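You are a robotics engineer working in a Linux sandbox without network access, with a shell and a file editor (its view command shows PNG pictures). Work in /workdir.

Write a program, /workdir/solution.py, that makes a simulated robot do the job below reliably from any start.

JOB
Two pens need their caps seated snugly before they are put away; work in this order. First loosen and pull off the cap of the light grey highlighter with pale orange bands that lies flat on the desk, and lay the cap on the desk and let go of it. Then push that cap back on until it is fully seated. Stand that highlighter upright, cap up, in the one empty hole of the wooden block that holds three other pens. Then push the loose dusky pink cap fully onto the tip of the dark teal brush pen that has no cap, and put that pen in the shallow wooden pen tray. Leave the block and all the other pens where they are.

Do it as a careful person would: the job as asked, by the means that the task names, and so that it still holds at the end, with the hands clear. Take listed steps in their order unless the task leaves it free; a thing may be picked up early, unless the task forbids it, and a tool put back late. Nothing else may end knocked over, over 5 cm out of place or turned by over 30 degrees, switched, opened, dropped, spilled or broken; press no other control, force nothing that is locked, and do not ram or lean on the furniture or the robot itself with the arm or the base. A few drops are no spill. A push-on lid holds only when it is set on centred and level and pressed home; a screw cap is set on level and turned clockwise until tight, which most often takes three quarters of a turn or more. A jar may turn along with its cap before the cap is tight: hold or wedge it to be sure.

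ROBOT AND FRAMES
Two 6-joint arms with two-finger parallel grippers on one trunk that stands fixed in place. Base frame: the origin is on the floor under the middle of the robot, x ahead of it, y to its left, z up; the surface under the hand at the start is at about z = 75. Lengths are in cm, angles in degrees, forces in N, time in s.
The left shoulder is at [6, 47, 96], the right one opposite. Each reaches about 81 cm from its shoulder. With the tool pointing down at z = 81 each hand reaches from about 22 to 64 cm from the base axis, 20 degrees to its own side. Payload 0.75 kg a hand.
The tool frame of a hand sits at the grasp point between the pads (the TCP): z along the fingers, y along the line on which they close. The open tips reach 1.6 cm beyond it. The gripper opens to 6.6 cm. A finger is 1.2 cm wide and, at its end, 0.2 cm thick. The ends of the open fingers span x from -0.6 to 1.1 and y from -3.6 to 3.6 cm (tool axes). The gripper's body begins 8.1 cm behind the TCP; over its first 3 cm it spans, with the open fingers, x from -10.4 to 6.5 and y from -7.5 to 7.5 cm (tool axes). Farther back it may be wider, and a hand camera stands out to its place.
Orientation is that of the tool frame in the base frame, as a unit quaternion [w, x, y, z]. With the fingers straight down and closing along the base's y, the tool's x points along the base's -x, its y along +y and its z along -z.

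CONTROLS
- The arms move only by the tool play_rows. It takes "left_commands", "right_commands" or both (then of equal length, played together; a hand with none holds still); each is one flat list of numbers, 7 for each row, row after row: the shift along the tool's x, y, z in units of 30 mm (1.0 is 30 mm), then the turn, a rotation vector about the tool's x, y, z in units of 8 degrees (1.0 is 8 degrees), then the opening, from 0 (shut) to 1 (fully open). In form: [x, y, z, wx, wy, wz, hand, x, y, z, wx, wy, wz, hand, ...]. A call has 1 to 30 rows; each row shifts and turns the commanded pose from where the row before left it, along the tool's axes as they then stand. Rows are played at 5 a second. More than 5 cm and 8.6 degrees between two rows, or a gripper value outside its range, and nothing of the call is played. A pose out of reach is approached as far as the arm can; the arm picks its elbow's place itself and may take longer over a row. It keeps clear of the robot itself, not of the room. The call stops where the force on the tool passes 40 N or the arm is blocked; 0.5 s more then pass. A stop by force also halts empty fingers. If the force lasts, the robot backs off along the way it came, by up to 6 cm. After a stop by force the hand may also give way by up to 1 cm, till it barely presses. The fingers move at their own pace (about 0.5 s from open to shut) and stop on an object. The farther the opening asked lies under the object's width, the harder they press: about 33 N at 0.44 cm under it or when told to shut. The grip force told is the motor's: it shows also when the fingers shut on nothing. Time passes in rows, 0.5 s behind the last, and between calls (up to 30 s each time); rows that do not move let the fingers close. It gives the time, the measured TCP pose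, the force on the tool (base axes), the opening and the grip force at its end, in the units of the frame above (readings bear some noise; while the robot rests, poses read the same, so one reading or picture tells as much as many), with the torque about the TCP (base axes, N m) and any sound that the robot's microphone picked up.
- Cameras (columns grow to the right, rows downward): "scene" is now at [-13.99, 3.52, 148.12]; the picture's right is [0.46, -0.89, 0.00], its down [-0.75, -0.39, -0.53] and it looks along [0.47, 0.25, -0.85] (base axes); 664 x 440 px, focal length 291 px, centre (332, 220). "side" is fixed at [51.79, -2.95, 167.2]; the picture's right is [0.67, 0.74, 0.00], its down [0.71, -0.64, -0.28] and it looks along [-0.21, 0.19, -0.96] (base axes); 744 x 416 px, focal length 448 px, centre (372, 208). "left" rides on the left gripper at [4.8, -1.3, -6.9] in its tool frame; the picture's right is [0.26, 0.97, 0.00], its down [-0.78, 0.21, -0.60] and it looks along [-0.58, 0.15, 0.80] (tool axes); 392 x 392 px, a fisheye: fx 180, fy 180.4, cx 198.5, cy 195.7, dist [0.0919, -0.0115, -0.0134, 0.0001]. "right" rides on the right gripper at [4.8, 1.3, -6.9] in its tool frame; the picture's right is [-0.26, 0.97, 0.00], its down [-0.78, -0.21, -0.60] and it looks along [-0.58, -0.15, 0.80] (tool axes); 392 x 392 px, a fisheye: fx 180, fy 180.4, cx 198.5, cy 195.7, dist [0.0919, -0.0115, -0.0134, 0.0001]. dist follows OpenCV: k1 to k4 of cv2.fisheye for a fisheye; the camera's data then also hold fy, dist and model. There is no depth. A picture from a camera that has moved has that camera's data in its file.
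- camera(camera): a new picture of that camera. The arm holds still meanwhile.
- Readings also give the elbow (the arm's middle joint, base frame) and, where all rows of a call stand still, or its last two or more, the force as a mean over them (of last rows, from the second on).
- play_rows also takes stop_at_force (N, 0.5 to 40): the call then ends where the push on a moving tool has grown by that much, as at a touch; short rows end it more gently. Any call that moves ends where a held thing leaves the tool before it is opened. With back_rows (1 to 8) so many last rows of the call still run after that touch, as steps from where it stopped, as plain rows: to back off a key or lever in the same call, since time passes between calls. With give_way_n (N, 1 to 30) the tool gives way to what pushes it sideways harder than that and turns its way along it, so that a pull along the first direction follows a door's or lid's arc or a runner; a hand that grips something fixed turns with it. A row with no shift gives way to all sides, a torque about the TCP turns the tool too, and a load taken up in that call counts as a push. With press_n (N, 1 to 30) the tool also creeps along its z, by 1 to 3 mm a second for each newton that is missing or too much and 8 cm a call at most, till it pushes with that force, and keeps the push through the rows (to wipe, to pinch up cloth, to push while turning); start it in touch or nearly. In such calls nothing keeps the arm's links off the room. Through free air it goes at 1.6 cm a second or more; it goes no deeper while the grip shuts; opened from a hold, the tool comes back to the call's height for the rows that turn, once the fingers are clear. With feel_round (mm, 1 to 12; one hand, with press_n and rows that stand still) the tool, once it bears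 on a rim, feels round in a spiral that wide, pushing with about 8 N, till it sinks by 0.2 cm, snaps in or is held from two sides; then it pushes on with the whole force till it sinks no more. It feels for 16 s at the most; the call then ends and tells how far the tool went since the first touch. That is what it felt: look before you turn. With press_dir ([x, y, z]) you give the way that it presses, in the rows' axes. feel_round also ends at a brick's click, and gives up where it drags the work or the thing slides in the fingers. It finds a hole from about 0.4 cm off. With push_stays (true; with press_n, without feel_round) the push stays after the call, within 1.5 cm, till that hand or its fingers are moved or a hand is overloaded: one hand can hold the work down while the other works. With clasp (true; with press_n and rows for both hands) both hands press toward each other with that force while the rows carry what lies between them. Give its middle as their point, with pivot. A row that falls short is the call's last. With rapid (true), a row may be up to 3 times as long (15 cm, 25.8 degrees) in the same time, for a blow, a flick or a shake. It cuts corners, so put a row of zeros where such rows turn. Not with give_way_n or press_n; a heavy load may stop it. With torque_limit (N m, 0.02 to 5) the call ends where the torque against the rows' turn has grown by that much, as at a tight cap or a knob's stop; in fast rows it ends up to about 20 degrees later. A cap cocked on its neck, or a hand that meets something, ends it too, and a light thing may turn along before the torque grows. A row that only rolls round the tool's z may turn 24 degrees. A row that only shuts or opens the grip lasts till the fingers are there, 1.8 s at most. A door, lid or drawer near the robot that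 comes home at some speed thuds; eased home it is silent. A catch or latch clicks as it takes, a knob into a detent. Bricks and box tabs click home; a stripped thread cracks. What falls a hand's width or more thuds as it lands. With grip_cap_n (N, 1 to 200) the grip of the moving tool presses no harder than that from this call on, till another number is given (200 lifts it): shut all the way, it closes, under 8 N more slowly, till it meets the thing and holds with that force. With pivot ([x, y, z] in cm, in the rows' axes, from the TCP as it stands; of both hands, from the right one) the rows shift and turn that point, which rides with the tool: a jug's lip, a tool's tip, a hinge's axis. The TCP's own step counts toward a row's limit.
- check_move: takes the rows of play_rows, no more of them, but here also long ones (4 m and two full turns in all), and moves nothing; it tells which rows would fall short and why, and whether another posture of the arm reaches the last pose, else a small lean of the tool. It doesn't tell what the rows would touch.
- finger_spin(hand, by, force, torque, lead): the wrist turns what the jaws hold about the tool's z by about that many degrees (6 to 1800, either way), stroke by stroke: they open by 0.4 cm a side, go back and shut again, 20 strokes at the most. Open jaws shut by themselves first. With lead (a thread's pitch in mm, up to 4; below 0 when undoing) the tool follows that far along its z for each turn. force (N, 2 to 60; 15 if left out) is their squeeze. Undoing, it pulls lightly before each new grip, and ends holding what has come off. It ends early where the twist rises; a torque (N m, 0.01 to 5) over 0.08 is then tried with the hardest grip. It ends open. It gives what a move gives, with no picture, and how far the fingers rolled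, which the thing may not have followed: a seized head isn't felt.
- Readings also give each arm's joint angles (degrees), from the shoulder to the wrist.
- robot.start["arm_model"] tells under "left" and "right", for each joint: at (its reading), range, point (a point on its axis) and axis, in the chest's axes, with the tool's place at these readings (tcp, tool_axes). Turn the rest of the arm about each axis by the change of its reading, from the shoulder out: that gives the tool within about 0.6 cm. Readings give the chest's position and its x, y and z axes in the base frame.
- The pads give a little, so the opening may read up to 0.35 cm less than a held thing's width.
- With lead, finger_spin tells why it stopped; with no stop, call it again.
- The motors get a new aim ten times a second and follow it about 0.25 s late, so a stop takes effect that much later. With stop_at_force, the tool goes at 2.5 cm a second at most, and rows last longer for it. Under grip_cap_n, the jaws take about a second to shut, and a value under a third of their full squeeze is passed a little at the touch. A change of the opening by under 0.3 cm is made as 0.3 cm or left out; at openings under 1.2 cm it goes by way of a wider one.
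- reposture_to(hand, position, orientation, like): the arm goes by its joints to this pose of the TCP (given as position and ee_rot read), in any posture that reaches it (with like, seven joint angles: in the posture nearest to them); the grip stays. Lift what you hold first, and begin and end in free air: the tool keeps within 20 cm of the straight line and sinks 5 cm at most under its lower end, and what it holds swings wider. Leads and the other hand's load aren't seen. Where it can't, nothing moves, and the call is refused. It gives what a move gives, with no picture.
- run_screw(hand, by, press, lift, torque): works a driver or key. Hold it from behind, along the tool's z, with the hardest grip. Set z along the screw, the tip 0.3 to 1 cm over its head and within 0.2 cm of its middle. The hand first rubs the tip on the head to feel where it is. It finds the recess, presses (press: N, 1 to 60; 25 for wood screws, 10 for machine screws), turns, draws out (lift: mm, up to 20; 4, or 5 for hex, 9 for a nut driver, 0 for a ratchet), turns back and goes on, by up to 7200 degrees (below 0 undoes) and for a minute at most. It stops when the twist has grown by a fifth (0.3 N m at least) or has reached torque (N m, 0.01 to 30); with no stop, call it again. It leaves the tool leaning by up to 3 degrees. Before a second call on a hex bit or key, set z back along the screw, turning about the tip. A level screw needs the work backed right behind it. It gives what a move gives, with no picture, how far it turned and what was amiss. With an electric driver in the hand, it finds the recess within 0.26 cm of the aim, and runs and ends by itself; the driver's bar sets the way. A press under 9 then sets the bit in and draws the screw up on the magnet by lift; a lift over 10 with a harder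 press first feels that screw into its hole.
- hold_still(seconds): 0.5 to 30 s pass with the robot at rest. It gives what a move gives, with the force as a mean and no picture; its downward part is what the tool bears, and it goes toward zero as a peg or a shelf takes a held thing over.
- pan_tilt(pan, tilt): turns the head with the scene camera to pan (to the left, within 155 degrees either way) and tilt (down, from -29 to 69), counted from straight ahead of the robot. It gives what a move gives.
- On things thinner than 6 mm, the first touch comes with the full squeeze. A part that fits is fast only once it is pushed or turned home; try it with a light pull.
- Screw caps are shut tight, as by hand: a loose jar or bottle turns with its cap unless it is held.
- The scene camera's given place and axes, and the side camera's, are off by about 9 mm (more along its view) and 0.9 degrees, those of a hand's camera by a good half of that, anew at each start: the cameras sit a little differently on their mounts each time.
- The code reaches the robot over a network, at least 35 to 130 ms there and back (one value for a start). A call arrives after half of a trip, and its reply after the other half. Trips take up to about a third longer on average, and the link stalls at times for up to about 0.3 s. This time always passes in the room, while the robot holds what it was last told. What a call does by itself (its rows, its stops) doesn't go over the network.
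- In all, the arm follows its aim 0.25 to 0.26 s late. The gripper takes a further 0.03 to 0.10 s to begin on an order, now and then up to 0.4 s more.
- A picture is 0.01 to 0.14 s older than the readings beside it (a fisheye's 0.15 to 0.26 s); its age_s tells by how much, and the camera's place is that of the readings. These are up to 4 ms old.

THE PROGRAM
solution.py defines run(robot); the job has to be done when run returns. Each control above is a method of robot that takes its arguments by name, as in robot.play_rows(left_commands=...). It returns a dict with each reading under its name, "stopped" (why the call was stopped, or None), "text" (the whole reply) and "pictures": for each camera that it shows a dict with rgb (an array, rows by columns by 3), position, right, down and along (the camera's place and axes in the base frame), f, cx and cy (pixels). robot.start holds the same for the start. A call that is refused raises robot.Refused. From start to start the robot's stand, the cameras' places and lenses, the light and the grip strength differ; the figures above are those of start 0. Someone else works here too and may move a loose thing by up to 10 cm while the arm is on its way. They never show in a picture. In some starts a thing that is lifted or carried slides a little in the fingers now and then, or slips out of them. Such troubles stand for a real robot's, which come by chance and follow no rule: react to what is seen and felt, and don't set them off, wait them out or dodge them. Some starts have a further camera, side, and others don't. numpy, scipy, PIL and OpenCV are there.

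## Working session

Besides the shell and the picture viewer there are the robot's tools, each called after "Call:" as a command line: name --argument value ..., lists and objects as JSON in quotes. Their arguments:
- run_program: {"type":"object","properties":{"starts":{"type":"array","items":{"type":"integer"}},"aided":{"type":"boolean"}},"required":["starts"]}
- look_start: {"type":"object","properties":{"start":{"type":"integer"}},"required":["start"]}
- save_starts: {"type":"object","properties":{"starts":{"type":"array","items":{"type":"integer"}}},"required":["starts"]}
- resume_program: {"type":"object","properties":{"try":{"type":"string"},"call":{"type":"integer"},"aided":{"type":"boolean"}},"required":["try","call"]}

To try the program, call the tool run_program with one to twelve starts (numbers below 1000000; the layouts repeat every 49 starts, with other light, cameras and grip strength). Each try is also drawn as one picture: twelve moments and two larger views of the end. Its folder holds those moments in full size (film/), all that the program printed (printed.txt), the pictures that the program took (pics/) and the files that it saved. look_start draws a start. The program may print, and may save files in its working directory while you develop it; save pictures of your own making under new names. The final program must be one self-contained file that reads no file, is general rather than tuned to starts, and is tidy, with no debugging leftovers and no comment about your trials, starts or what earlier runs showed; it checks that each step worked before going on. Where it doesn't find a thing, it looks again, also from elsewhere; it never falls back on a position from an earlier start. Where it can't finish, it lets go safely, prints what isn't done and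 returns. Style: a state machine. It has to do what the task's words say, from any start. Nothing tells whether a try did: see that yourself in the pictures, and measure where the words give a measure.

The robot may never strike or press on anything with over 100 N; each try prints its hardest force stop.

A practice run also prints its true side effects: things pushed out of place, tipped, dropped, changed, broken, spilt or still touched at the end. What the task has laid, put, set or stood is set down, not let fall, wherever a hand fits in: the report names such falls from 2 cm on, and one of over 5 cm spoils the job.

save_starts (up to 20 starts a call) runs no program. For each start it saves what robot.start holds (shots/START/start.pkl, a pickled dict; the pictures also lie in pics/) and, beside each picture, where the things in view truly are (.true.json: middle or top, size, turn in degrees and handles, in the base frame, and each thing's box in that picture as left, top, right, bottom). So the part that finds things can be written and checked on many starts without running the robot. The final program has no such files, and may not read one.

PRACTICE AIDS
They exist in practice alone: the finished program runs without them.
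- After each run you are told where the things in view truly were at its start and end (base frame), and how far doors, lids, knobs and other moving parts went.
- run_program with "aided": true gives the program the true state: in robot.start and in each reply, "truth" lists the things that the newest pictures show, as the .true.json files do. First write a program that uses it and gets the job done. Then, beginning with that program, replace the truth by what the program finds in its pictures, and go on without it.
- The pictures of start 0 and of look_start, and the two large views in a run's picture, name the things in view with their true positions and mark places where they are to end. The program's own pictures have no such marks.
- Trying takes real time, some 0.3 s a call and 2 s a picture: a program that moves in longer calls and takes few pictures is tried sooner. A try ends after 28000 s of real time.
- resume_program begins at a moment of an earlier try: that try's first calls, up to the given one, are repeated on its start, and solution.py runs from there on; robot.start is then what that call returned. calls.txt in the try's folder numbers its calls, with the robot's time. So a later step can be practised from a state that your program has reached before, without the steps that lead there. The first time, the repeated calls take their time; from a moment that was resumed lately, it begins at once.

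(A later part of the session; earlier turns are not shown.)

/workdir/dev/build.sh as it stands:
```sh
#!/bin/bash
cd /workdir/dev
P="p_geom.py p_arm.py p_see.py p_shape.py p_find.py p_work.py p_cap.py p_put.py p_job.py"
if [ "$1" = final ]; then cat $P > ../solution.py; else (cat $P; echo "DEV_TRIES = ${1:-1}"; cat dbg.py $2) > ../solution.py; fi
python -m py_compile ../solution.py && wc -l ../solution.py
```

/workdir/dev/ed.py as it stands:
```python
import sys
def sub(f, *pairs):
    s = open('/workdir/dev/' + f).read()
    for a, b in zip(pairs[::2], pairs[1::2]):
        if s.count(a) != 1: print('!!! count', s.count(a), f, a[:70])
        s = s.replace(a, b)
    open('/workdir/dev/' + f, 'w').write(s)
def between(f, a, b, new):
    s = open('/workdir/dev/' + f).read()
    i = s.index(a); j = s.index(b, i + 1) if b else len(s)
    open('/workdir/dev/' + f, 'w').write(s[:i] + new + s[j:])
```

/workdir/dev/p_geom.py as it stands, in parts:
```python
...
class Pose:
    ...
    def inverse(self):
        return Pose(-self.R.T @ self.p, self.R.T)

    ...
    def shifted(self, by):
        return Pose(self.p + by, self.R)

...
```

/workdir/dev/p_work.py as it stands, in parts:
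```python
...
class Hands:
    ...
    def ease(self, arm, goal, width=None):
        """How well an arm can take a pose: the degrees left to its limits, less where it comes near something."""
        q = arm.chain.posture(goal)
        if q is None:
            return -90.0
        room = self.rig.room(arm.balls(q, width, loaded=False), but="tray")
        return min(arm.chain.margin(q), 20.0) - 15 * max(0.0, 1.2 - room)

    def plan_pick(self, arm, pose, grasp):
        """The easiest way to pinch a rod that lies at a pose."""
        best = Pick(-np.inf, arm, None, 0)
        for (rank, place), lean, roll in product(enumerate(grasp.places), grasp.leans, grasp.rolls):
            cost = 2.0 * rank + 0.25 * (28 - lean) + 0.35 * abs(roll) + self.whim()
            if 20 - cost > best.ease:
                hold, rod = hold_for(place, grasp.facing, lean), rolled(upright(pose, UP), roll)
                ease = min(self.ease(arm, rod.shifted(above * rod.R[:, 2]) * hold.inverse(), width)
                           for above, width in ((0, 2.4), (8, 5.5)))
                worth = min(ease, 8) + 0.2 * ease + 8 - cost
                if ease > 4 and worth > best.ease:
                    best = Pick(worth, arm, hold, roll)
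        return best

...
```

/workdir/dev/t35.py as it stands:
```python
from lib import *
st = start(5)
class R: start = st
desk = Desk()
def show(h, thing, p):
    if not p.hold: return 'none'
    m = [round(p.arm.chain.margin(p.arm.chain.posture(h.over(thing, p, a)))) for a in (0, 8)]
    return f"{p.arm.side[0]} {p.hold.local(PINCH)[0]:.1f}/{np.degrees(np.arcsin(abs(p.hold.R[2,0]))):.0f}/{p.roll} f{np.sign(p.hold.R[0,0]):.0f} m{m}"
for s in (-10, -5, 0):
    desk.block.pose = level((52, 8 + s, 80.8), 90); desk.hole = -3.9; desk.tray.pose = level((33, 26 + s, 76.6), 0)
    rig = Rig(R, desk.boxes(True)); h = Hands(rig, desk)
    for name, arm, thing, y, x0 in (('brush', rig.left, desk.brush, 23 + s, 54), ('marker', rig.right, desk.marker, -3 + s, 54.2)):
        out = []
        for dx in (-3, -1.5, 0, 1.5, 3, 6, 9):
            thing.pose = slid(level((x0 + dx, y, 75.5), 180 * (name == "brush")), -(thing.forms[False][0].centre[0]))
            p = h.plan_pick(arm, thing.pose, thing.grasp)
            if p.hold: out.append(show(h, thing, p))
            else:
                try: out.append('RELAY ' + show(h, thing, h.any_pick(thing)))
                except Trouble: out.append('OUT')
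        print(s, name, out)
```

```bash
cd /workdir/dev; cat p_arm.py
```

```text
# ---------------------------------------------------------------- moving

DESK = 75.0
STICTION = rad([0.12, 0.95, 0.35, 0.12, 0.2, 0.12])
STIFFNESS = 100 * np.array([110, 200, 200, 55, 55, 55.0])  # N cm per radian
FINGER_BALLS = np.array([(0.35, 0.2, 1.1, 0.55), (0.2, 0.7, -0.5, 1.0), (0, 1.2, -2.2, 1.4), (0, 1.8, -4.6, 2.0)])
HAND_BALLS = np.array([(0, -5.5, -9.5, 2.3), (0, 0, -9.5, 2.3), (0, 5.5, -9.5, 2.3), (4.8, 0, -8.8, 2.8),
                       (-5.5, 0, -10, 1.6), (-9.0, 0, -9.5, 1.7), (0, 0, -14, 4.0)])
LEEWAY = np.array([4.5, 4.0, 5.0])  # to obstacles, to the other arm and to the desk
DETOURS = ((0, 0), (3, 0), (0, 5), (6, 0), (4, 8), (10, 0), (14, 0), (10, 10), (18, 0), (22, 0), (20, 16))  # up, aside
PARKING = np.array([30, 0, 100.0])
OWN_STAND = (Pose([-11, 0, 42], np.eye(3)), np.array([30, 70, 42.0]))


class Trouble(Exception):
    """A step did not work out."""


class Stopped(Trouble):
    """The robot has ended a move early."""


class Arm:
    """One arm: what it reads, what it was last told, and what it holds."""

    def __init__(self, start, side):
        self.side, self.chain = side, Chain(start, side)
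        self.outward = EY if side == "left" else -EY
        self.read(start)
        self.aim = self.q.copy()
        self.learnt = np.zeros((2, 6))
        self.opening = 1.0
        self.bias = HERE  # where the hand truly is, seen from where it is read
        self.mount = self.pose.inverse() * camera_pose(start["pictures"][side])
        self.load = None

    @property
    def hand(self):
        return self.pose * self.bias

    @property
    def pinches(self):
        """Whether the opening is that of fingers that have a pen or a cap across its middle."""
        return 0.8 < self.width < 1.7

    @property
    def emptied(self):
        """Whether the load has left the fingers."""
        return self.load is not None and self.width < 0.4

    def read(self, reply):
        side = self.side
        w, x, y, z = reply[side + "_ee_rot"]
        self.pose = Pose(reply[side + "_position"], Rotation.from_quat([x, y, z, w]).as_matrix())
        self.angles = reply[side + "_joint angles"]
        self.q = self.chain.solve(self.pose, rad(np.array(self.angles)[self.chain.used]))[0]
        self.width = reply[side + "_gripper_width"]

    def balls(self, q, width=None, loaded=True):
        """Balls (x, y, z, radius) that cover the forearm, the hand and what it holds."""
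        pose, points, _ = self.chain.links(q)
        fingers = FINGER_BALLS + [0, (self.width if width is None else width) / 2, 0, 0]
        own = np.vstack([fingers, fingers * [1, -1, 1, 1], HAND_BALLS])
        if self.load and loaded:
            own = np.vstack([own, self.load.balls(self.load.hold)])
        forearm = np.c_[np.linspace(points[4], points[2], 6), np.full(6, 4.0)]
        return np.vstack([np.c_[pose.point(own[:, :3]), own[:, 3]], forearm])

    def rows(self, aims):
        """Rows of play_rows that take the commanded pose through these joint angles."""
        rows, pose = [], self.chain.pose(self.aim)
        for q in aims:
            following = self.chain.pose(q)
            step = pose.inverse() * following
            rows.append([*(step.p / 3.0), *(np.degrees(rotation_vector(step.R)) / 8.0), self.opening])
            pose = following
        return rows

    def line(self, q, goal):
        """Joint angles along the straight way from q to a pose as read."""
        start, path = self.chain.pose(q), [q]
        far, turn = start.gap(goal)
        count = int(max(far / 1.5, turn / 5.0, min(far / 0.3, 5))) + 1
        for k in range(1, count + 1):
            q, error = self.chain.solve(start.towards(goal, k / count), path[-1])
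            if error > 0.1 or self.chain.margin(q) < -10:
                raise Trouble(f"the {self.side} arm cannot reach that far")
            path.append(q)
        return path

    def band(self, q):
        """How far the command must lie under and over each joint's angle before the joint gives."""
        points = self.chain.links(q)[1]
        load = norm((points[4] - points[1])[:2]) - 31.0
        band = np.array([-STICTION, STICTION]) + self.learnt
        band[:, 1] -= load * rad([0.055, 0.028])
        return band

    def rest(self, q, push=(0, 0, 0)):
        """The command under which the joints stay at q while the hand exerts a force."""
        return q + self.band(q).mean(axis=0) + np.asarray(push) @ self.chain.jacobian(q)[1][:3] / STIFFNESS

    def aims_along(self, path):
        """Commands that first take up each joint's friction and then lead it by that, so that it follows the path."""
        aims, rates = [], self.rates(path)
        for q, rate in zip([path[0]] + path, [rates[0]] * 2 + list(rates)):
            low, high = self.band(q)
            aims.append(q + low + (high - low) * np.clip(0.5 + rate / rad(0.08), 0, 1))
        return aims

    @staticmethod
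    def rates(path):
        return np.diff(path, axis=0) * min(len(path) - 1, 6)

    def learn(self, path):
        """Adjusts the friction band by how far the joints fell short of a path's end."""
        short = np.clip(path[-1] - self.q, -rad(0.8), rad(0.8))
        for joint, (last, whole) in enumerate(zip(self.rates(path)[-1], path[-1] - path[0])):
            if joint not in (1, 2):
                self.learnt[:, joint] += 0.35 * short[joint]
            elif abs(last) > rad(0.04):
                stuck = abs(whole) > rad(0.1) and abs(self.q[joint] - path[0][joint]) < 0.35 * abs(whole)
                self.learnt[int(last > 0), joint] += 0.6 * short[joint] + stuck * np.sign(last) * rad(0.12)
        middle, half = self.learnt.mean(axis=0), (self.learnt[1] - self.learnt[0]) / 2
        self.learnt = middle + np.outer([-1, 1], np.clip(half, -0.5 * STICTION, STICTION))


def ball_gap(some, others):
    return float((np.linalg.norm(some[:, None, :3] - others[:, :3], axis=2) - some[:, 3:] - others[:, 3]).min())


def box_gap(balls, pose, half):
    out = np.abs(pose.local(balls[:, :3])) - half
    return float((np.linalg.norm(np.maximum(out, 0), axis=1) + np.minimum(out.max(1), 0) - balls[:, 3]).min())


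def height(balls):
    return float((balls[:, 2] - balls[:, 3]).min()) - DESK


class Rig:
    """Moves the arms by their readings, making up for friction and give in the joints."""

    def __init__(self, robot, boxes):
        self.robot, self.boxes = robot, boxes
        self.left, self.right = self.arms = [Arm(robot.start, side) for side in SIDES]
        self.sounds = ""
        self.berth = 1.5  # cm kept from the robot's own stand

    def other(self, arm):
        return self.right if arm is self.left else self.left

    def read(self, reply):
        for arm in self.arms:
            arm.read(reply)
        self.sounds += "".join(line for line in reply["text"].splitlines() if line.startswith("heard"))
        return reply

    def room(self, balls, but=None):
        gaps = [box_gap(balls, *box) for name, box in self.boxes.items() if name != but]
        return min(box_gap(balls, *OWN_STAND) - self.berth, *gaps)

    def play(self, aims):
        """Plays lists of commanded joint angles, {arm: aims}."""
        count = max(len(path) for path in aims.values())
        aims = {arm: [arm.aim] + list(path) + [path[-1]] * (count - len(path)) for arm, path in aims.items()}
        fine = {arm: [] for arm in aims}
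        for k in range(count):
            gaps = [arm.chain.pose(path[k]).gap(arm.chain.pose(path[k + 1])) for arm, path in aims.items()]
            parts = int(max(max(far / 3.0, turn / 7.0) for far, turn in gaps)) + 1
            for arm, path in aims.items():
                fine[arm] += list(arm.chain.allowed(np.linspace(path[k], path[k + 1], parts + 1)[1:]))
        for first in range(0, len(next(iter(fine.values()))), 30):
            commands = {arm.side + "_commands": np.ravel(arm.rows(path[first:first + 30])).tolist()
                        for arm, path in fine.items()}
            reply = self.read(self.robot.play_rows(**commands))
            for arm, path in fine.items():
                arm.aim = path[first:first + 30][-1]
            self.check(reply)

    def check(self, reply):
        """Raises Trouble where a move has lost its load or ended early."""
        ended = reply["stopped"] or "out of reach" in reply["text"] and "it led out of reach"
        if ended:
            self.berth += 0.6 * ("robot's body" in reply["text"])
            for arm in self.arms:
                self.stay(arm)
        for arm in self.arms:
            if arm.emptied:
                raise Trouble(f"the {arm.load.name} slipped out of the fingers")
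        if ended:
            raise Stopped(f"a move ended early: {ended}")

    def stay(self, arm):
        """Commands an arm to be where it is, so that later rows start from a known pose."""
        arm.aim = arm.rest(arm.q)
        pose = arm.chain.pose(arm.aim)
        with suppress(self.robot.Refused):
            self.read(self.robot.reposture_to(hand=arm.side, position=pose.p.tolist(), like=list(arm.angles),
                                              orientation=np.roll(Rotation.from_matrix(pose.R).as_quat(), 1).tolist()))

    def follow(self, paths, free=True):
        """Follows paths of joint angles, {arm: path}, and ends with the joints unloaded."""
        aims = {}
        for arm, path in paths.items():
            lead = arm.aims_along(path)
            aims[arm] = lead + [lead[-1], lead[-1], arm.rest(path[-1])]
        self.play(aims)
        if free:
            for arm, path in paths.items():
                arm.learn(path)

    def move(self, goals, within=0.3, tries=1, free=True):
        """Moves hands straight to poses, {arm: pose}, and corrects until they are read within so many cm."""
        for _ in range(tries):
            self.follow({arm: arm.line(arm.q, goal * arm.bias.inverse()) for arm, goal in goals.items()}, free)
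            goals = {arm: goal for arm, goal in goals.items()
                     if norm(arm.hand.point(PINCH) - goal.point(PINCH)) > within}
            if not goals:
                break

    def travel(self, arm, goal, onward=None):
        """Takes a hand to a distant pose, on the lowest clear way. The other one also makes room for a pose onward."""
        end, later, other = arm.chain.posture(goal), arm.chain.posture(onward or goal), self.other(arm)
        if end is None or later is None:
            raise Trouble(f"the {arm.side} arm cannot reach that far")
        space = np.vstack([arm.balls(end), arm.balls(later)])
        if ball_gap(space, other.balls(other.q)) < (4.5 if onward else 1.5):
            self.step_aside(other, space)
        others = other.balls(other.q)

        def shortfall(path):
            """By how much a path comes too near anything. Close to its ends it may be as near as they are."""
            balls = [arm.balls(q) for q in path]
            leeway = np.array([(self.room(now), ball_gap(now, others), height(now)) for now in balls])
            gone = np.array([[norm(now[0] - end[0]) for end in (balls[0], balls[-1])] for now in balls])
            needed = np.minimum(leeway[0] + 0.2 * gone[:, :1], leeway[-1] + 0.2 * gone[:, 1:])
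            return float((np.minimum(needed, LEEWAY) - leeway).max())

        least, best = np.inf, None
        for lift, aside in DETOURS:
            by = lift * UP + aside * arm.outward
            try:
                out, back = arm.line(arm.q, arm.pose.shifted(by)), arm.line(end, goal.shifted(by))
            except Trouble:
                continue
            count = int(np.abs(back[-1] - out[-1]).max() / rad(6)) + 2
            path = out[:-1] + list(np.linspace(out[-1], back[-1], count)) + back[-2::-1]
            least, best = min((least, best), (shortfall(path), path), key=lambda way: way[0])
            if least < 0.4:
                break
        if least > 2.5:
            raise Trouble(f"the {arm.side} arm has no clear way")
        arm.bias = HERE
        self.follow({arm: best})

    def step_aside(self, arm, balls):
        """Takes a hand out of the space that some balls fill."""
        for aside, back, lift in sorted(product((4, 8, 14, 22), (0, 8), (0, 5, 14)), key=norm):
            goal = arm.pose.shifted(aside * arm.outward - back * EX + lift * UP)
            q = arm.chain.posture(goal)
            if arm.chain.margin(q) > 0 and ball_gap(arm.balls(q), balls) > 5 and self.room(arm.balls(q)) > 3:
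                return self.travel(arm, goal)
        return self.park(arm)

    def withdraw(self, arm):
        """Draws an empty hand back from whatever may be between its fingers."""
        if height(arm.balls(arm.q)) < 12:
            self.grip(arm, max(6.6 * arm.opening, 2.8))
            with suppress(Trouble):
                self.move({arm: arm.hand.shifted(-5 * arm.hand.R[:, 2])}, free=False)

    def park(self, arm):
        goal = Pose(PARKING + 42 * arm.outward, grasp_frame(-EX, -UP, 0))
        if norm(arm.pose.p - goal.p) > 3:
            self.travel(arm, goal)

    def grip(self, arm, width):
        opening = float(np.clip(width / 6.6, 0, 1))
        if opening != arm.opening:
            arm.opening = opening
            self.play({arm: [arm.aim] * 4})

    def touch_down(self, arm, goal, deepest):
        """Lowers a hand through a pose till it rests on something. Tells whether it met anything."""
        for below in np.arange(goal.p[2] - arm.hand.p[2] + 0.8, deepest, 0.45):
            aim, before = goal.shifted(-below * UP), arm.hand.p[2]
            self.move({arm: aim}, free=False)
            if arm.hand.p[2] - aim.p[2] > 0.35 and before - arm.hand.p[2] < 0.18 and below > -1.8:
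                self.play({arm: [arm.rest(arm.q)]})
                return True
        return False

    def squeeze(self, pushes, forces, enough):
        """Both hands stay in place and exert a growing force, {arm: direction}, one step more than is enough."""
        stay, self.sounds = {arm: arm.q.copy() for arm in pushes}, ""
        with suppress(Stopped):
            for force in forces:
                reached = enough()
                self.play({arm: [arm.rest(stay[arm], force * way)] * 2 for arm, way in pushes.items()})
                if reached:
                    break
        return enough()
```

```bash
cd /workdir/dev; export OMP_NUM_THREADS=1; cat > e10.py <<'EOF'
from ed import *
sub('p_work.py',
'''                ease = min(self.ease(arm, rod.shifted(above * rod.R[:, 2]) * hold.inverse(), width)
''',
'''                ease = min(self.ease(arm, rod.shifted(above * rod.R[:, 2]) * (arm.bias * hold).inverse(), width)
''')
EOF
PYTHONPATH=. python e10.py; awk 'length>120' p_*.py; python t35.py | cut -c1-200; ./build.sh 6; cat dbg.py | head -80; cat sm.sh
```

```text
-10 brush ['l -2.2/10/0 f1 m[10, 16]', 'l -2.2/10/0 f1 m[6, 12]', 'l -2.2/10/10 f1 m[9, 17]', 'l -1.6/10/10 f1 m[6, 14]', 'RELAY l -4.0/28/0 f-1 m[19, 27]', 'RELAY l -4.0/28/0 f-1 m[15, 22]', 'RELAY l
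-10 marker ['r -3.5/28/0 f1 m[20, 29]', 'r -4.2/28/0 f1 m[21, 29]', 'r -4.2/28/10 f1 m[10, 17]', 'r -3.5/20/10 f1 m[20, 24]', 'r -3.5/20/10 f1 m[18, 24]', 'r -3.5/28/10 f1 m[15, 24]', 'r -3.5/28/10 f1
-5 brush ['l -2.2/20/0 f1 m[9, 15]', 'l -2.2/10/0 f1 m[14, 21]', 'l -2.2/10/0 f1 m[11, 17]', 'l -2.2/10/0 f1 m[7, 13]', 'l -2.2/10/10 f1 m[8, 16]', 'RELAY l -4.0/28/0 f-1 m[20, 29]', 'RELAY l -4.0/28/
-5 marker ['r -3.5/28/0 f1 m[18, 26]', 'r -3.5/28/10 f1 m[16, 22]', 'r -3.5/28/10 f1 m[17, 24]', 'r -5.0/28/10 f1 m[17, 24]', 'RELAY r -6.1/28/10 f1 m[17, 24]', 'r -3.5/28/10 f1 m[9, 18]', 'r -5.0/28/
0 brush ['l -2.2/20/0 f1 m[15, 22]', 'l -2.2/20/0 f1 m[11, 18]', 'l -2.2/20/0 f1 m[8, 14]', 'l -2.2/10/0 f1 m[14, 20]', 'l -2.2/10/0 f1 m[10, 16]', 'l -1.6/10/10 f1 m[7, 15]', 'RELAY l -4.0/28/0 f-1 m
0 marker ['r -4.2/28/0 f1 m[11, 19]', 'r -3.5/28/10 f1 m[13, 23]', 'r -4.2/28/10 f1 m[12, 22]', 'r -5.0/28/10 f1 m[11, 21]', 'RELAY r -3.2/28/18 f1 m[9, 20]', 'RELAY r -6.1/28/18 f1 m[9, 20]', 'RELAY 
2100 ../solution.py


import pickle, time, traceback, functools, os
np.set_printoptions(precision=2, suppress=True, linewidth=200)
LOG = open('log.txt', 'w')
def say(*a):
    print(*a, file=LOG, flush=True)
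class Spy:
    def __init__(s, robot):
        s.r = robot; s.start = robot.start; s.Refused = robot.Refused; s.log = []; s.n = 0; s.last = robot.start; s.truth = {}
        s.upd(robot.start)
    def upd(s, rep):
        for t in rep.get('truth', []): s.truth[t['name']] = dict(t, call=s.n)
    def __getattr__(s, name):
        def call(**kw):
            rep = getattr(s.r, name)(**kw); s.n += 1
            if 'time' in rep: s.last = rep
            s.upd(rep)
            if rep.get('stopped') or 'heard' in rep.get('text', ''):
                say('  !!', s.n, name, rep.get('stopped'), [l for l in rep['text'].split('\n') if 'heard' in l])
            for l in rep.get('text', '').split('\n'):
                if 'out of reach' in l: say('  !! SHORT', s.n, l.replace('out of reach, approached as far as the arm can', '')[:230])
            return rep
        return call
SPY = None
TRUE = {'highlighter': 'apricot highlighter', "highlighter's cap": 'apricot highlighter cap', 'pink cap': 'rose pen cap', 'brush pen': 'rose brush pen'}
def tru(thing):
    t = SPY.truth.get(TRUE[thing.name])
    return '' if not t or t['call'] < SPY.n - 2 else f"true {t['centre']} y{t['yaw']} t{t['tilt']}"
def fp(p): return f"{p.p} hd {np.degrees(np.arctan2(p.R[1,0],p.R[0,0])):.1f} el {np.degrees(np.arcsin(np.clip(p.R[2,0],-1,1))):.1f}"
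def fhold(h):
    c = h.local(PINCH); return f"hold at {c[0]:.2f} y {c[1]:.2f} deep {c[2]:.2f} lean {np.degrees(np.arcsin(abs(h.R[2,0]))):.1f} yaw {np.degrees(np.arcsin(h.R[1,0])):.1f}"
def draw(view, sights, Z=2):
    im = cv2.resize(np.ascontiguousarray(view.rgb[..., ::-1].astype(np.uint8)), None, fx=Z, fy=Z, interpolation=cv2.INTER_CUBIC)
    for S in sights:
        if S.view is not view: continue
        px = S.outline(S.body.place())[1]
        for p, g in zip(px, np.sqrt(S.weights / S.shape.weight)):
            a = tuple(np.round(((p + .5) * Z - .5) * 16).clip(-1e5, 1e5).astype(int).tolist())
            cv2.circle(im, a, 18, (0, int(255 * min(1, 2 * g)), int(255 * min(1, 2 - 2 * g))), -1, cv2.LINE_AA, 4)
    return im
def dump(look, tag=''):
    os.makedirs('looks', exist_ok=True)
    for arm, v in look.views.items():
        im = draw(v, look.sights); cv2.putText(im, f'{SPY.n} {arm.side} {tag}', (4, 20), 0, .7, (255, 255, 255), 2)
        cv2.imwrite(f'look_{SPY.n:03d}_{arm.side[0]}.jpg', im, [1, 88])
def wrap(cls, name, after=None, before=None):
    f = getattr(cls, name)
    @functools.wraps(f)
    def g(self, *a, **k):
        if before: before(self, *a, **k)
        r = f(self, *a, **k)
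        if after: after(self, r, *a, **k)
        return r
    setattr(cls, name, g)
def _keep(look, r):
    dump(look)
    say(f'   look {SPY.n}', [round(S.view.rate(S.shape, S.body.place()), 2) for S in look.sights])
    for arm in look.hands:
        say(f'      {arm.side[0]} w {arm.width} bias', arm.bias.p, np.degrees(rotation_vector(arm.bias.R)), *((fhold(arm.load.hold), tru(arm.load)) if arm.load else ()))
wrap(Look, 'keep', _keep)
_see = Look.see
LAST = [0]; STATE_ = ['']
wrap(View, 'climb', lambda s, r, *a, **k: LAST.__setitem__(0, r[0]))
_match = Hands.match
def match(view, thing):
    r = _match(view, thing); say(f'   SEE {SPY.n} {STATE_[0]} - {thing.name.replace(" ", "_")} match {SURE} {r[0]:.2f}'); return r
Hands.match = staticmethod(match)
def see(self, arm, shape, body, slack, least=0.0, name=None):
    try:
        r = _see(self, arm, shape, body, slack, least, name); say(f'   SEE {SPY.n} {STATE_[0]} {arm.side[0]} {(name or "-").replace(" ", "_")} {"held" if body is self.loads.get(arm) else "seen"} {least} {LAST[0]:.2f}'); return r
    except Trouble:
        S = Sight(self.views[arm], shape, body); sc = S.view.climb(shape, body.place(), slack)[0]; S.measure(body.place(), 2); self.sights.append(S); dump(self, 'FAIL'); say('   see failed', SPY.n, arm.side, name, round(sc, 2)); raise
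Look.see = see
wrap(Rig, 'move', lambda s, r, goals, *a, **k: say(f'   move {SPY.n}', *(f"{arm.side[0]} err {arm.hand.point(PINCH) - g.point(PINCH)} {arm.hand.gap(g)[1]:.1f}deg at {arm.hand.point(PINCH)}" for arm, g in goals.items())))
wrap(Rig, 'travel', lambda s, r, arm, g, *o: say(f'   travel {SPY.n} {arm.side[0]} to', g.point(PINCH), 'err', arm.hand.point(PINCH) - g.point(PINCH), 'margin', round(arm.chain.margin(arm.q)), np.degrees(arm.q).round()))
wrap(Hands, 'recognise', lambda s, r, arm, t: say('  recognised', t.name, t.capped, fp(slid(t.pose, t.shape.centre[0])), tru(t)))
wrap(Hands, 'pinch', None, lambda s, t, pick: say('  pinch', t.name, pick.arm.side, round(pick.ease, 1), fhold(pick.hold), 'roll', pick.roll))
wrap(Hands, 'free_place', lambda s, r, *a, **k: say('  place', fp(r)))
wrap(Desk, 'find', lambda s, r, t, v, near=None: say('  find', t.name, r, r and fp(slid(t.pose, t.shape.centre[0])), r and round(v.rate(t.shape, t.pose), 2), tru(t)))
#!/bin/bash
cd /workdir/runs; for d in $(ls -d $1*); do echo "#### $d"; grep -E "^==|TROUBLE|stands|inside|!!|Trace|Error${2:+|$2}" $d/log.txt | cut -c1-170 | awk '/^==/{printf "%s@%s ", $2, $4; n=1; next} /heard: (pop|snap).\]/{printf "%s ", substr($NF,1,4); n=1; next} {if(n)print ""; n=0; print}'; echo; done
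```

Call:
run_program --starts '[255,1480,918273,271828,414213,90210,27,103]' --aided true

```text
start 255: the program ran to its end; ended at 676 s after 307 calls; force stops 0; side effects: none; picture: runs/038_start255/film.png
truly, at the start (base frame, cm): apricot highlighter middle [54.2, -13.0, 75.6], turned -90.0 degrees; marker stand's hole top [52.0, -5.9, 75.4], turned -90.0 degrees; rose brush pen middle [54.0, 13.0, 75.5], turned -90.0 degrees; pen tray top [33.0, 16.0, 75.5], turned -90.0 degrees; brick brush pen middle [32.5, 14.3, 76.0], turned -90.0 degrees; mist brush pen middle [32.7, 16.3, 76.0], turned -90.0 degrees; black fineliner cap middle [51.9, 1.9, 87.2], turned 0.0 degrees; cocoa brush pen middle [32.6, 18.4, 76.0], turned -90.0 degrees; pen tray middle [33.0, 16.0, 75.8], turned -90.0 degrees; sky brush pen middle [32.5, 20.4, 76.0], turned -90.0 degrees; brick pen cap middle [40.0, 14.3, 76.1], turned -90.0 degrees; mist pen cap middle [40.2, 16.3, 76.1], turned -90.0 degrees; plum brush pen middle [32.7, 22.5, 76.0], turned -90.0 degrees; sepia fineliner cap middle [51.9, -0.7, 87.2], turned 0.0 degrees; cocoa pen cap middle [40.1, 18.4, 76.1], turned -90.0 degrees; sky pen cap middle [40.0, 20.4, 76.1], turned -90.0 degrees
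truly, at the end (base frame, cm): apricot highlighter middle [52.3, -5.9, 81.6], turned 3.0 degrees; marker stand's hole top [52.2, -5.9, 75.4], turned -89.0 degrees; rose brush pen middle [32.6, 8.4, 76.1], turned 110.0 degrees; pen tray top [33.0, 16.0, 75.5], turned -90.0 degrees; moss brush pen middle [32.5, 26.6, 76.0], turned -90.0 degrees; eraser middle [25.0, -28.0, 75.6], turned -90.0 degrees; coral brush pen middle [32.6, 24.5, 76.0], turned -90.0 degrees; moss pen cap middle [40.0, 26.6, 76.1], turned -90.0 degrees; plum brush pen middle [32.7, 22.5, 76.0], turned -90.0 degrees; coral pen cap middle [40.1, 24.5, 76.1], turned -90.0 degrees; sky brush pen middle [32.5, 20.4, 76.0], turned -90.0 degrees; plum pen cap middle [40.2, 22.5, 76.1], turned -90.0 degrees; cocoa brush pen middle [32.6, 18.4, 76.0], turned -90.0 degrees; sky pen cap middle [40.0, 20.4, 76.1], turned -90.0 degrees; bookmark ribbon middle [51.9, 36.1, 75.1], its own corners [[55.2, 36.6, 75.6], [55.0, 37.5, 75.6], [48.6, 35.6, 75.0], [48.9, 34.8, 75.0]], 100% lying open; mist brush pen middle [32.7, 16.3, 76.0], turned -90.0 degrees
truly, parts that move: print key slides from 0 (shut) to 2 (open) mm: -0 at the start, -0 to -0 on the way, -0 at the end; label printer's power key slides from 0 (shut) to 2 (open) mm: -0 at the start, -0 to -0 on the way, -0 at the end; cassette flap turns from 0 (shut) to 110 (open) degrees: -0 at the start, -0 to -0 on the way, -0 at the end

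start 1480: the program ran to its end; ended at 753 s after 335 calls; force stops 0; side effects: none; picture: runs/038_start1480/film.png
truly, at the start (base frame, cm): apricot highlighter middle [54.2, -13.0, 75.6], turned -90.0 degrees; marker stand's hole top [52.0, -5.9, 75.4], turned -90.0 degrees; rose brush pen middle [54.0, 13.0, 75.5], turned -90.0 degrees; pen tray top [33.0, 16.0, 75.5], turned -90.0 degrees; sky pen cap middle [40.0, 20.4, 76.1], turned -90.0 degrees; sky brush pen middle [32.5, 20.4, 76.0], turned -90.0 degrees; cocoa pen cap middle [40.1, 18.4, 76.1], turned -90.0 degrees; cocoa brush pen middle [32.6, 18.4, 76.0], turned -90.0 degrees; plum pen cap middle [40.2, 22.5, 76.1], turned -90.0 degrees; plum brush pen middle [32.7, 22.5, 76.0], turned -90.0 degrees; mist pen cap middle [40.2, 16.3, 76.1], turned -90.0 degrees; mist brush pen middle [32.7, 16.3, 76.0], turned -90.0 degrees; coral pen cap middle [40.1, 24.5, 76.1], turned -90.0 degrees; coral brush pen middle [32.6, 24.5, 76.0], turned -90.0 degrees; brick pen cap middle [40.0, 14.3, 76.1], turned -90.0 degrees; moss pen cap middle [40.0, 26.6, 76.1], turned -90.0 degrees
truly, at the end (base frame, cm): apricot highlighter middle [51.7, -5.9, 81.6], turned -1.0 degrees; marker stand's hole top [51.7, -5.9, 75.4], turned -92.0 degrees; rose brush pen middle [33.8, 8.7, 76.1], turned -110.0 degrees; pen tray top [33.0, 16.0, 75.5], turned -90.0 degrees; moss brush pen middle [32.5, 26.6, 76.0], turned -90.0 degrees; eraser middle [25.0, -28.0, 75.6], turned -90.0 degrees; coral brush pen middle [32.6, 24.5, 76.0], turned -90.0 degrees; moss pen cap middle [40.0, 26.6, 76.1], turned -90.0 degrees; plum brush pen middle [32.7, 22.5, 76.0], turned -90.0 degrees; coral pen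 cap middle [40.1, 24.5, 76.1], turned -90.0 degrees; sky brush pen middle [32.5, 20.4, 76.0], turned -90.0 degrees; plum pen cap middle [40.2, 22.5, 76.1], turned -90.0 degrees; cocoa brush pen middle [32.6, 18.4, 76.0], turned -90.0 degrees; bookmark ribbon middle [51.9, 36.1, 75.1], its own corners [[55.2, 36.6, 75.6], [55.0, 37.4, 75.6], [48.6, 35.6, 75.0], [48.9, 34.8, 75.0]], 100% lying open; sky pen cap middle [40.0, 20.4, 76.1], turned -90.0 degrees; cocoa pen cap middle [40.1, 18.4, 76.1], turned -90.0 degrees
truly, parts that move: print key slides from 0 (shut) to 2 (open) mm: -0 at the start, -0 to -0 on the way, -0 at the end; label printer's power key slides from 0 (shut) to 2 (open) mm: -0 at the start, -0 to -0 on the way, -0 at the end; cassette flap turns from 0 (shut) to 110 (open) degrees: -0 at the start, -0 to -0 on the way, -0 at the end

start 918273: the program ran to its end; ended at 965 s after 452 calls; force stops 0; side effects: none; picture: runs/038_start918273/film.png
truly, at the start (base frame, cm): apricot highlighter middle [54.2, -13.0, 75.6], turned -90.0 degrees; marker stand's hole top [52.0, -5.9, 75.4], turned -90.0 degrees; rose brush pen middle [54.0, 13.0, 75.5], turned -90.0 degrees; pen tray top [33.0, 16.0, 75.5], turned -90.0 degrees; cocoa pen cap middle [40.1, 18.4, 76.1], turned -90.0 degrees; mist pen cap middle [40.2, 16.3, 76.1], turned -90.0 degrees; sky pen cap middle [40.0, 20.4, 76.1], turned -90.0 degrees; brick pen cap middle [40.0, 14.3, 76.1], turned -90.0 degrees; plum pen cap middle [40.2, 22.5, 76.1], turned -90.0 degrees; cocoa brush pen middle [32.6, 18.4, 76.0], turned -90.0 degrees; mist brush pen middle [32.7, 16.3, 76.0], turned -90.0 degrees; sky brush pen middle [32.5, 20.4, 76.0], turned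 -90.0 degrees; brick brush pen middle [32.5, 14.3, 76.0], turned -90.0 degrees; plum brush pen middle [32.7, 22.5, 76.0], turned -90.0 degrees; coral pen cap middle [40.1, 24.5, 76.1], turned -90.0 degrees; pen tray middle [33.0, 16.0, 75.8], turned -90.0 degrees
truly, at the end (base frame, cm): apricot highlighter middle [52.4, -6.1, 81.6], turned -40.0 degrees; marker stand's hole top [52.3, -6.0, 75.4], turned -88.0 degrees; rose brush pen middle [33.4, 8.9, 76.1], turned -70.0 degrees; pen tray top [33.0, 16.0, 75.5], turned -90.0 degrees; moss brush pen middle [32.4, 26.6, 76.0], turned -90.0 degrees; eraser middle [25.0, -28.0, 75.6], turned -90.0 degrees; coral brush pen middle [32.5, 24.6, 76.0], turned -90.0 degrees; moss pen cap middle [40.0, 26.6, 76.1], turned -90.0 degrees; plum brush pen middle [32.6, 22.5, 76.0], turned -90.0 degrees; coral pen cap middle [40.1, 24.6, 76.1], turned -90.0 degrees; sky brush pen middle [32.4, 20.5, 76.0], turned -90.0 degrees; plum pen cap middle [40.2, 22.5, 76.1], turned -90.0 degrees; cocoa brush pen middle [32.5, 18.4, 76.0], turned -90.0 degrees; sky pen cap middle [40.0, 20.5, 76.1], turned -90.0 degrees; bookmark ribbon middle [51.9, 36.1, 75.1], its own corners [[55.2, 36.6, 75.6], [55.0, 37.5, 75.6], [48.6, 35.6, 75.0], [48.9, 34.8, 75.0]], 100% lying open; mist brush pen middle [32.6, 16.4, 76.0], turned -90.0 degrees
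truly, parts that move: print key slides from 0 (shut) to 2 (open) mm: -0 at the start, -0 to -0 on the way, -0 at the end; label printer's power key slides from 0 (shut) to 2 (open) mm: -0 at the start, -0 to -0 on the way, -0 at the end; cassette flap turns from 0 (shut) to 110 (open) degrees: -0 at the start, -0 to -0 on the way, -0 at the end; planner cover turns from 0 (shut) to 180 (open) degrees: 177.9 at the start, 177.9 to 177.9 on the way, 177.9 at the end; planner spine turns from -2 (shut) to 93 (open) degrees: 89 at the start, 89 to 89 on the way, 89 at the end; binder clip lever turns from 0 (shut) to 67 (open) degrees: 32.9 at the start, 32.9 to 32.9 on the way, 32.9 at the end
put_in_tray: the brush pen does not go down into the tray

start 271828: the program ran to its end; ended at 689 s after 312 calls; force stops 0; side effects: none; picture: runs/038_start271828/film.png
truly, at the start (base frame, cm): apricot highlighter middle [54.2, -13.0, 75.6], turned -90.0 degrees; marker stand's hole top [52.0, -5.9, 75.4], turned -90.0 degrees; rose brush pen middle [54.0, 13.0, 75.5], turned -90.0 degrees; pen tray top [33.0, 16.0, 75.5], turned -90.0 degrees; mist brush pen middle [32.7, 16.3, 76.0], turned -90.0 degrees; brick brush pen middle [32.5, 14.3, 76.0], turned -90.0 degrees; cocoa brush pen middle [32.6, 18.4, 76.0], turned -90.0 degrees; sky brush pen middle [32.5, 20.4, 76.0], turned -90.0 degrees; pen tray middle [33.0, 16.0, 75.8], turned -90.0 degrees; plum brush pen middle [32.7, 22.5, 76.0], turned -90.0 degrees; brick pen cap middle [40.0, 14.3, 76.1], turned -90.0 degrees; mist pen cap middle [40.2, 16.3, 76.1], turned -90.0 degrees; cocoa pen cap middle [40.1, 18.4, 76.1], turned -90.0 degrees; coral brush pen middle [32.6, 24.5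, 76.0], turned -90.0 degrees; sky pen cap middle [40.0, 20.4, 76.1], turned -90.0 degrees; black fineliner cap middle [51.9, 1.9, 87.2], turned 0.0 degrees
truly, at the end (base frame, cm): apricot highlighter middle [52.3, -5.9, 81.6], turned -12.0 degrees; marker stand's hole top [52.2, -5.9, 75.4], turned -89.0 degrees; rose brush pen middle [33.5, 9.0, 76.1], turned -70.0 degrees; pen tray top [33.0, 16.0, 75.5], turned -90.0 degrees; moss brush pen middle [32.5, 26.6, 76.0], turned -90.0 degrees; eraser middle [25.0, -28.0, 75.6], turned -90.0 degrees; coral brush pen middle [32.6, 24.5, 76.0], turned -90.0 degrees; moss pen cap middle [40.0, 26.6, 76.1], turned -90.0 degrees; plum brush pen middle [32.7, 22.5, 76.0], turned -90.0 degrees; coral pen cap middle [40.1, 24.5, 76.1], turned -90.0 degrees; sky brush pen middle [32.5, 20.4, 76.0], turned -90.0 degrees; plum pen cap middle [40.2, 22.5, 76.1], turned -90.0 degrees; bookmark ribbon middle [51.9, 36.1, 75.1], its own corners [[55.2, 36.6, 75.6], [55.0, 37.5, 75.6], [48.6, 35.6, 75.0], [48.9, 34.8, 75.0]], 100% lying open; cocoa brush pen middle [32.6, 18.4, 76.0], turned -90.0 degrees; sky pen cap middle [40.0, 20.4, 76.1], turned -90.0 degrees; cocoa pen cap middle [40.1, 18.4, 76.1], turned -90.0 degrees
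truly, parts that move: print key slides from 0 (shut) to 2 (open) mm: -0 at the start, -0 to -0 on the way, -0 at the end; label printer's power key slides from 0 (shut) to 2 (open) mm: -0 at the start, -0 to -0 on the way, -0 at the end; cassette flap turns from 0 (shut) to 110 (open) degrees: -0 at the start, -0 to -0 on the way, -0 at the end

start 414213: the program ran to its end; ended at 709 s after 329 calls; force stops 0; side effects: none; picture: runs/038_start414213/film.png
truly, at the start (base frame, cm): apricot highlighter middle [54.2, -13.0, 75.6], turned -90.0 degrees; marker stand's hole top [52.0, -5.9, 75.4], turned -90.0 degrees; rose brush pen middle [54.0, 13.0, 75.5], turned -90.0 degrees; pen tray top [33.0, 16.0, 75.5], turned -90.0 degrees; mist pen cap middle [40.2, 16.3, 76.1], turned -90.0 degrees; cocoa pen cap middle [40.1, 18.4, 76.1], turned -90.0 degrees; brick pen cap middle [40.0, 14.3, 76.1], turned -90.0 degrees; sky pen cap middle [40.0, 20.4, 76.1], turned -90.0 degrees; plum pen cap middle [40.2, 22.5, 76.1], turned -90.0 degrees; black fineliner cap middle [51.9, 1.9, 87.2], turned 0.0 degrees; mist brush pen middle [32.7, 16.3, 76.0], turned -90.0 degrees; cocoa brush pen middle [32.6, 18.4, 76.0], turned -90.0 degrees; brick brush pen middle [32.5, 14.3, 76.0], turned -90.0 degrees; sky brush pen middle [32.5, 20.4, 76.0], turned -90.0 degrees; coral pen cap middle [40.1, 24.5, 76.1], turned -90.0 degrees; pen tray middle [33.0, 16.0, 75.8], turned -90.0 degrees
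truly, at the end (base frame, cm): apricot highlighter middle [52.1, -6.0, 81.6], turned -2.0 degrees; marker stand's hole top [52.1, -5.9, 75.4], turned -90.0 degrees; rose brush pen middle [33.7, 8.7, 76.1], turned -69.0 degrees; pen tray top [33.0, 16.0, 75.5], turned -90.0 degrees; moss brush pen middle [32.5, 26.6, 76.0], turned -90.0 degrees; eraser middle [25.0, -28.0, 75.6], turned -90.0 degrees; coral brush pen middle [32.6, 24.5, 76.0], turned -90.0 degrees; moss pen cap middle [40.0, 26.6, 76.1], turned -90.0 degrees; plum brush pen middle [32.7, 22.5, 76.0], turned -90.0 degrees; coral pen cap middle [40.1, 24.5, 76.1], turned -90.0 degrees; sky brush pen middle [32.5, 20.4, 76.0], turned -90.0 degrees; plum pen cap middle [40.2, 22.5, 76.1], turned -90.0 degrees; cocoa brush pen middle [32.6, 18.4, 76.0], turned -90.0 degrees; bookmark ribbon middle [51.9, 36.1, 75.1], its own corners [[55.2, 36.6, 75.6], [55.0, 37.4, 75.6], [48.6, 35.6, 75.0], [48.9, 34.8, 75.0]], 100% lying open; sky pen cap middle [40.0, 20.4, 76.1], turned -90.0 degrees; mist brush pen middle [32.7, 16.3, 76.0], turned -90.0 degrees
truly, parts that move: print key slides from 0 (shut) to 2 (open) mm: -0 at the start, -0 to -0 on the way, -0 at the end; cassette flap turns from 0 (shut) to 110 (open) degrees: -0 at the start, -0 to -0 on the way, -0 at the end; label printer's power key slides from 0 (shut) to 2 (open) mm: -0 at the start, -0 to -0 on the way, -0 at the end

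start 90210: the program ran to its end; ended at 784 s after 360 calls; force stops 0; side effects: none; picture: runs/038_start90210/film.png
truly, at the start (base frame, cm): apricot highlighter middle [54.2, -13.0, 75.6], turned -90.0 degrees; marker stand's hole top [52.0, -5.9, 75.4], turned -90.0 degrees; rose brush pen middle [54.0, 13.0, 75.5], turned -90.0 degrees; pen tray top [33.0, 16.0, 75.5], turned -90.0 degrees; brick brush pen middle [32.5, 14.3, 76.0], turned -90.0 degrees; black fineliner cap middle [51.9, 1.9, 87.2], turned 0.0 degrees; mist brush pen middle [32.7, 16.3, 76.0], turned -90.0 degrees; cocoa brush pen middle [32.6, 18.4, 76.0], turned -90.0 degrees; pen tray middle [33.0, 16.0, 75.8], turned -90.0 degrees; brick pen cap middle [40.0, 14.3, 76.1], turned -90.0 degrees; sky brush pen middle [32.5, 20.4, 76.0], turned -90.0 degrees; sepia fineliner cap middle [51.9, -0.7, 87.2], turned 0.0 degrees; mist pen cap middle [40.2, 16.3, 76.1], turned -90.0 degrees; cocoa pen cap middle [40.1, 18.4, 76.1], turned -90.0 degrees; plum brush pen middle [32.7, 22.5, 76.0], turned -90.0 degrees; sky pen cap middle [40.0, 20.4, 76.1], turned -90.0 degrees
truly, at the end (base frame, cm): apricot highlighter middle [52.1, -5.9, 81.6], turned -4.0 degrees; marker stand's hole top [52.1, -5.9, 75.4], turned -89.0 degrees; rose brush pen middle [33.4, 9.0, 76.1], turned -70.0 degrees; pen tray top [33.0, 16.0, 75.5], turned -90.0 degrees; moss brush pen middle [32.5, 26.6, 76.0], turned -90.0 degrees; eraser middle [25.0, -28.0, 75.6], turned -90.0 degrees; coral brush pen middle [32.6, 24.5, 76.0], turned -90.0 degrees; moss pen cap middle [40.0, 26.6, 76.1], turned -90.0 degrees; plum brush pen middle [32.7, 22.5, 76.0], turned -90.0 degrees; coral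 pen cap middle [40.1, 24.5, 76.1], turned -90.0 degrees; sky brush pen middle [32.5, 20.4, 76.0], turned -90.0 degrees; plum pen cap middle [40.2, 22.5, 76.1], turned -90.0 degrees; cocoa brush pen middle [32.6, 18.4, 76.0], turned -90.0 degrees; sky pen cap middle [40.0, 20.4, 76.1], turned -90.0 degrees; bookmark ribbon middle [51.9, 36.1, 75.1], its own corners [[55.2, 36.6, 75.6], [55.0, 37.4, 75.6], [48.6, 35.6, 75.0], [48.9, 34.8, 75.0]], 100% lying open; mist brush pen middle [32.7, 16.3, 76.0], turned -90.0 degrees
truly, parts that move: print key slides from 0 (shut) to 2 (open) mm: -0 at the start, -0 to -0 on the way, -0 at the end; label printer's power key slides from 0 (shut) to 2 (open) mm: -0 at the start, -0 to -0 on the way, -0 at the end; cassette flap turns from 0 (shut) to 110 (open) degrees: -0 at the start, -0 to -0 on the way, -0 at the end

start 27: the program ran to its end; ended at 765 s after 352 calls; force stops 0; side effects: none; picture: runs/038_start27/film.png
truly, at the start (base frame, cm): apricot highlighter middle [54.2, -13.0, 75.6], turned -90.0 degrees; marker stand's hole top [52.0, -5.9, 75.4], turned -90.0 degrees; rose brush pen middle [54.0, 13.0, 75.5], turned -90.0 degrees; pen tray top [33.0, 16.0, 75.5], turned -90.0 degrees; brick brush pen middle [32.5, 14.3, 76.0], turned -90.0 degrees; mist brush pen middle [32.7, 16.3, 76.0], turned -90.0 degrees; cocoa brush pen middle [32.6, 18.4, 76.0], turned -90.0 degrees; pen tray middle [33.0, 16.0, 75.8], turned -90.0 degrees; sky brush pen middle [32.5, 20.4, 76.0], turned -90.0 degrees; brick pen cap middle [40.0, 14.3, 76.1], turned -90.0 degrees; mist pen cap middle [40.2, 16.3, 76.1], turned -90.0 degrees; plum brush pen middle [32.7, 22.5, 76.0], turned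 -90.0 degrees; cocoa pen cap middle [40.1, 18.4, 76.1], turned -90.0 degrees; black fineliner cap middle [51.9, 1.9, 87.2], turned 0.0 degrees; sky pen cap middle [40.0, 20.4, 76.1], turned -90.0 degrees; coral brush pen middle [32.6, 24.5, 76.0], turned -90.0 degrees
truly, at the end (base frame, cm): apricot highlighter middle [51.7, -5.8, 81.6], turned -7.0 degrees; marker stand's hole top [51.8, -5.9, 75.4], turned -91.0 degrees; rose brush pen middle [33.5, 9.1, 76.1], turned -69.0 degrees; pen tray top [33.0, 16.0, 75.5], turned -90.0 degrees; moss brush pen middle [32.5, 26.6, 76.0], turned -90.0 degrees; eraser middle [25.0, -28.0, 75.6], turned -90.0 degrees; coral brush pen middle [32.6, 24.5, 76.0], turned -90.0 degrees; moss pen cap middle [40.0, 26.6, 76.1], turned -90.0 degrees; plum brush pen middle [32.7, 22.5, 76.0], turned -90.0 degrees; coral pen cap middle [40.1, 24.5, 76.1], turned -90.0 degrees; sky brush pen middle [32.5, 20.4, 76.0], turned -90.0 degrees; plum pen cap middle [40.2, 22.5, 76.1], turned -90.0 degrees; bookmark ribbon middle [51.9, 36.1, 75.1], its own corners [[55.2, 36.6, 75.6], [55.0, 37.4, 75.6], [48.6, 35.6, 75.0], [48.9, 34.8, 75.0]], 100% lying open; cocoa brush pen middle [32.6, 18.4, 76.0], turned -90.0 degrees; sky pen cap middle [40.0, 20.4, 76.1], turned -90.0 degrees; cocoa pen cap middle [40.1, 18.4, 76.1], turned -90.0 degrees
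truly, parts that move: print key slides from 0 (shut) to 2 (open) mm: -0 at the start, -0 to -0 on the way, -0 at the end; cassette flap turns from 0 (shut) to 110 (open) degrees: -0 at the start, -0 to -0 on the way, -0 at the end; label printer's power key slides from 0 (shut) to 2 (open) mm: -0 at the start, -0 to -0 on the way, -0 at the end

start 103: the program ran to its end; ended at 637 s after 310 calls; force stops 0; side effects: none; picture: runs/038_start103/film.png
truly, at the start (base frame, cm): apricot highlighter middle [54.2, -8.0, 75.6], turned -90.0 degrees; marker stand's hole top [52.0, -0.9, 75.4], turned -90.0 degrees; rose brush pen middle [54.0, 18.0, 75.5], turned -90.0 degrees; pen tray top [33.0, 21.0, 75.5], turned -90.0 degrees; moss pen cap middle [40.0, 31.6, 76.1], turned -90.0 degrees; coral pen cap middle [40.1, 29.5, 76.1], turned -90.0 degrees; plum pen cap middle [40.2, 27.5, 76.1], turned -90.0 degrees; sky pen cap middle [40.0, 25.4, 76.1], turned -90.0 degrees; cocoa pen cap middle [40.1, 23.4, 76.1], turned -90.0 degrees; bookmark ribbon middle [51.9, 41.1, 75.1], its own corners [[55.2, 41.6, 75.6], [55.0, 42.5, 75.6], [48.6, 40.6, 75.0], [48.9, 39.8, 75.0]], 100% lying open; mist pen cap middle [40.2, 21.3, 76.1], turned -90.0 degrees; blush highlighter cap middle [51.9, 1.7, 87.2], turned 0.0 degrees; brick pen cap middle [40.0, 19.3, 76.1], turned -90.0 degrees; eraser middle [25.0, -23.0, 75.6], turned -90.0 degrees; moss brush pen middle [32.5, 31.6, 76.0], turned -90.0 degrees; rose pen cap middle [35.6, 2.0, 75.6], turned -90.0 degrees
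truly, at the end (base frame, cm): apricot highlighter middle [52.2, -1.0, 81.6], turned -8.0 degrees; marker stand's hole top [52.1, -0.9, 75.4], turned -89.0 degrees; rose brush pen middle [33.6, 13.9, 76.1], turned -70.0 degrees; pen tray top [33.0, 21.0, 75.5], turned -90.0 degrees; moss brush pen middle [32.5, 31.6, 76.0], turned -90.0 degrees; coral brush pen middle [32.6, 29.5, 76.0], turned -90.0 degrees; moss pen cap middle [40.0, 31.6, 76.1], turned -90.0 degrees; plum brush pen middle [32.7, 27.5, 76.0], turned -90.0 degrees; coral pen cap middle [40.1, 29.5, 76.1], turned -90.0 degrees; sky brush pen middle [32.5, 25.4, 76.0], turned -90.0 degrees; plum pen cap middle [40.2, 27.5, 76.1], turned -90.0 degrees; cocoa brush pen middle [32.6, 23.4, 76.0], turned -90.0 degrees; sky pen cap middle [40.0, 25.4, 76.1], turned -90.0 degrees; eraser middle [25.0, -23.0, 75.6], turned -90.0 degrees; mist brush pen middle [32.7, 21.3, 76.0], turned -90.0 degrees; cocoa pen cap middle [40.1, 23.4, 76.1], turned -90.0 degrees
truly, parts that move: print key slides from 0 (shut) to 2 (open) mm: -0 at the start, -0 to -0 on the way, -0 at the end; label printer's power key slides from 0 (shut) to 2 (open) mm: -0 at the start, -0 to -0 on the way, -0 at the end; cassette flap turns from 0 (shut) to 110 (open) degrees: -0 at the start, -0 to -0 on the way, -0 at the end
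```

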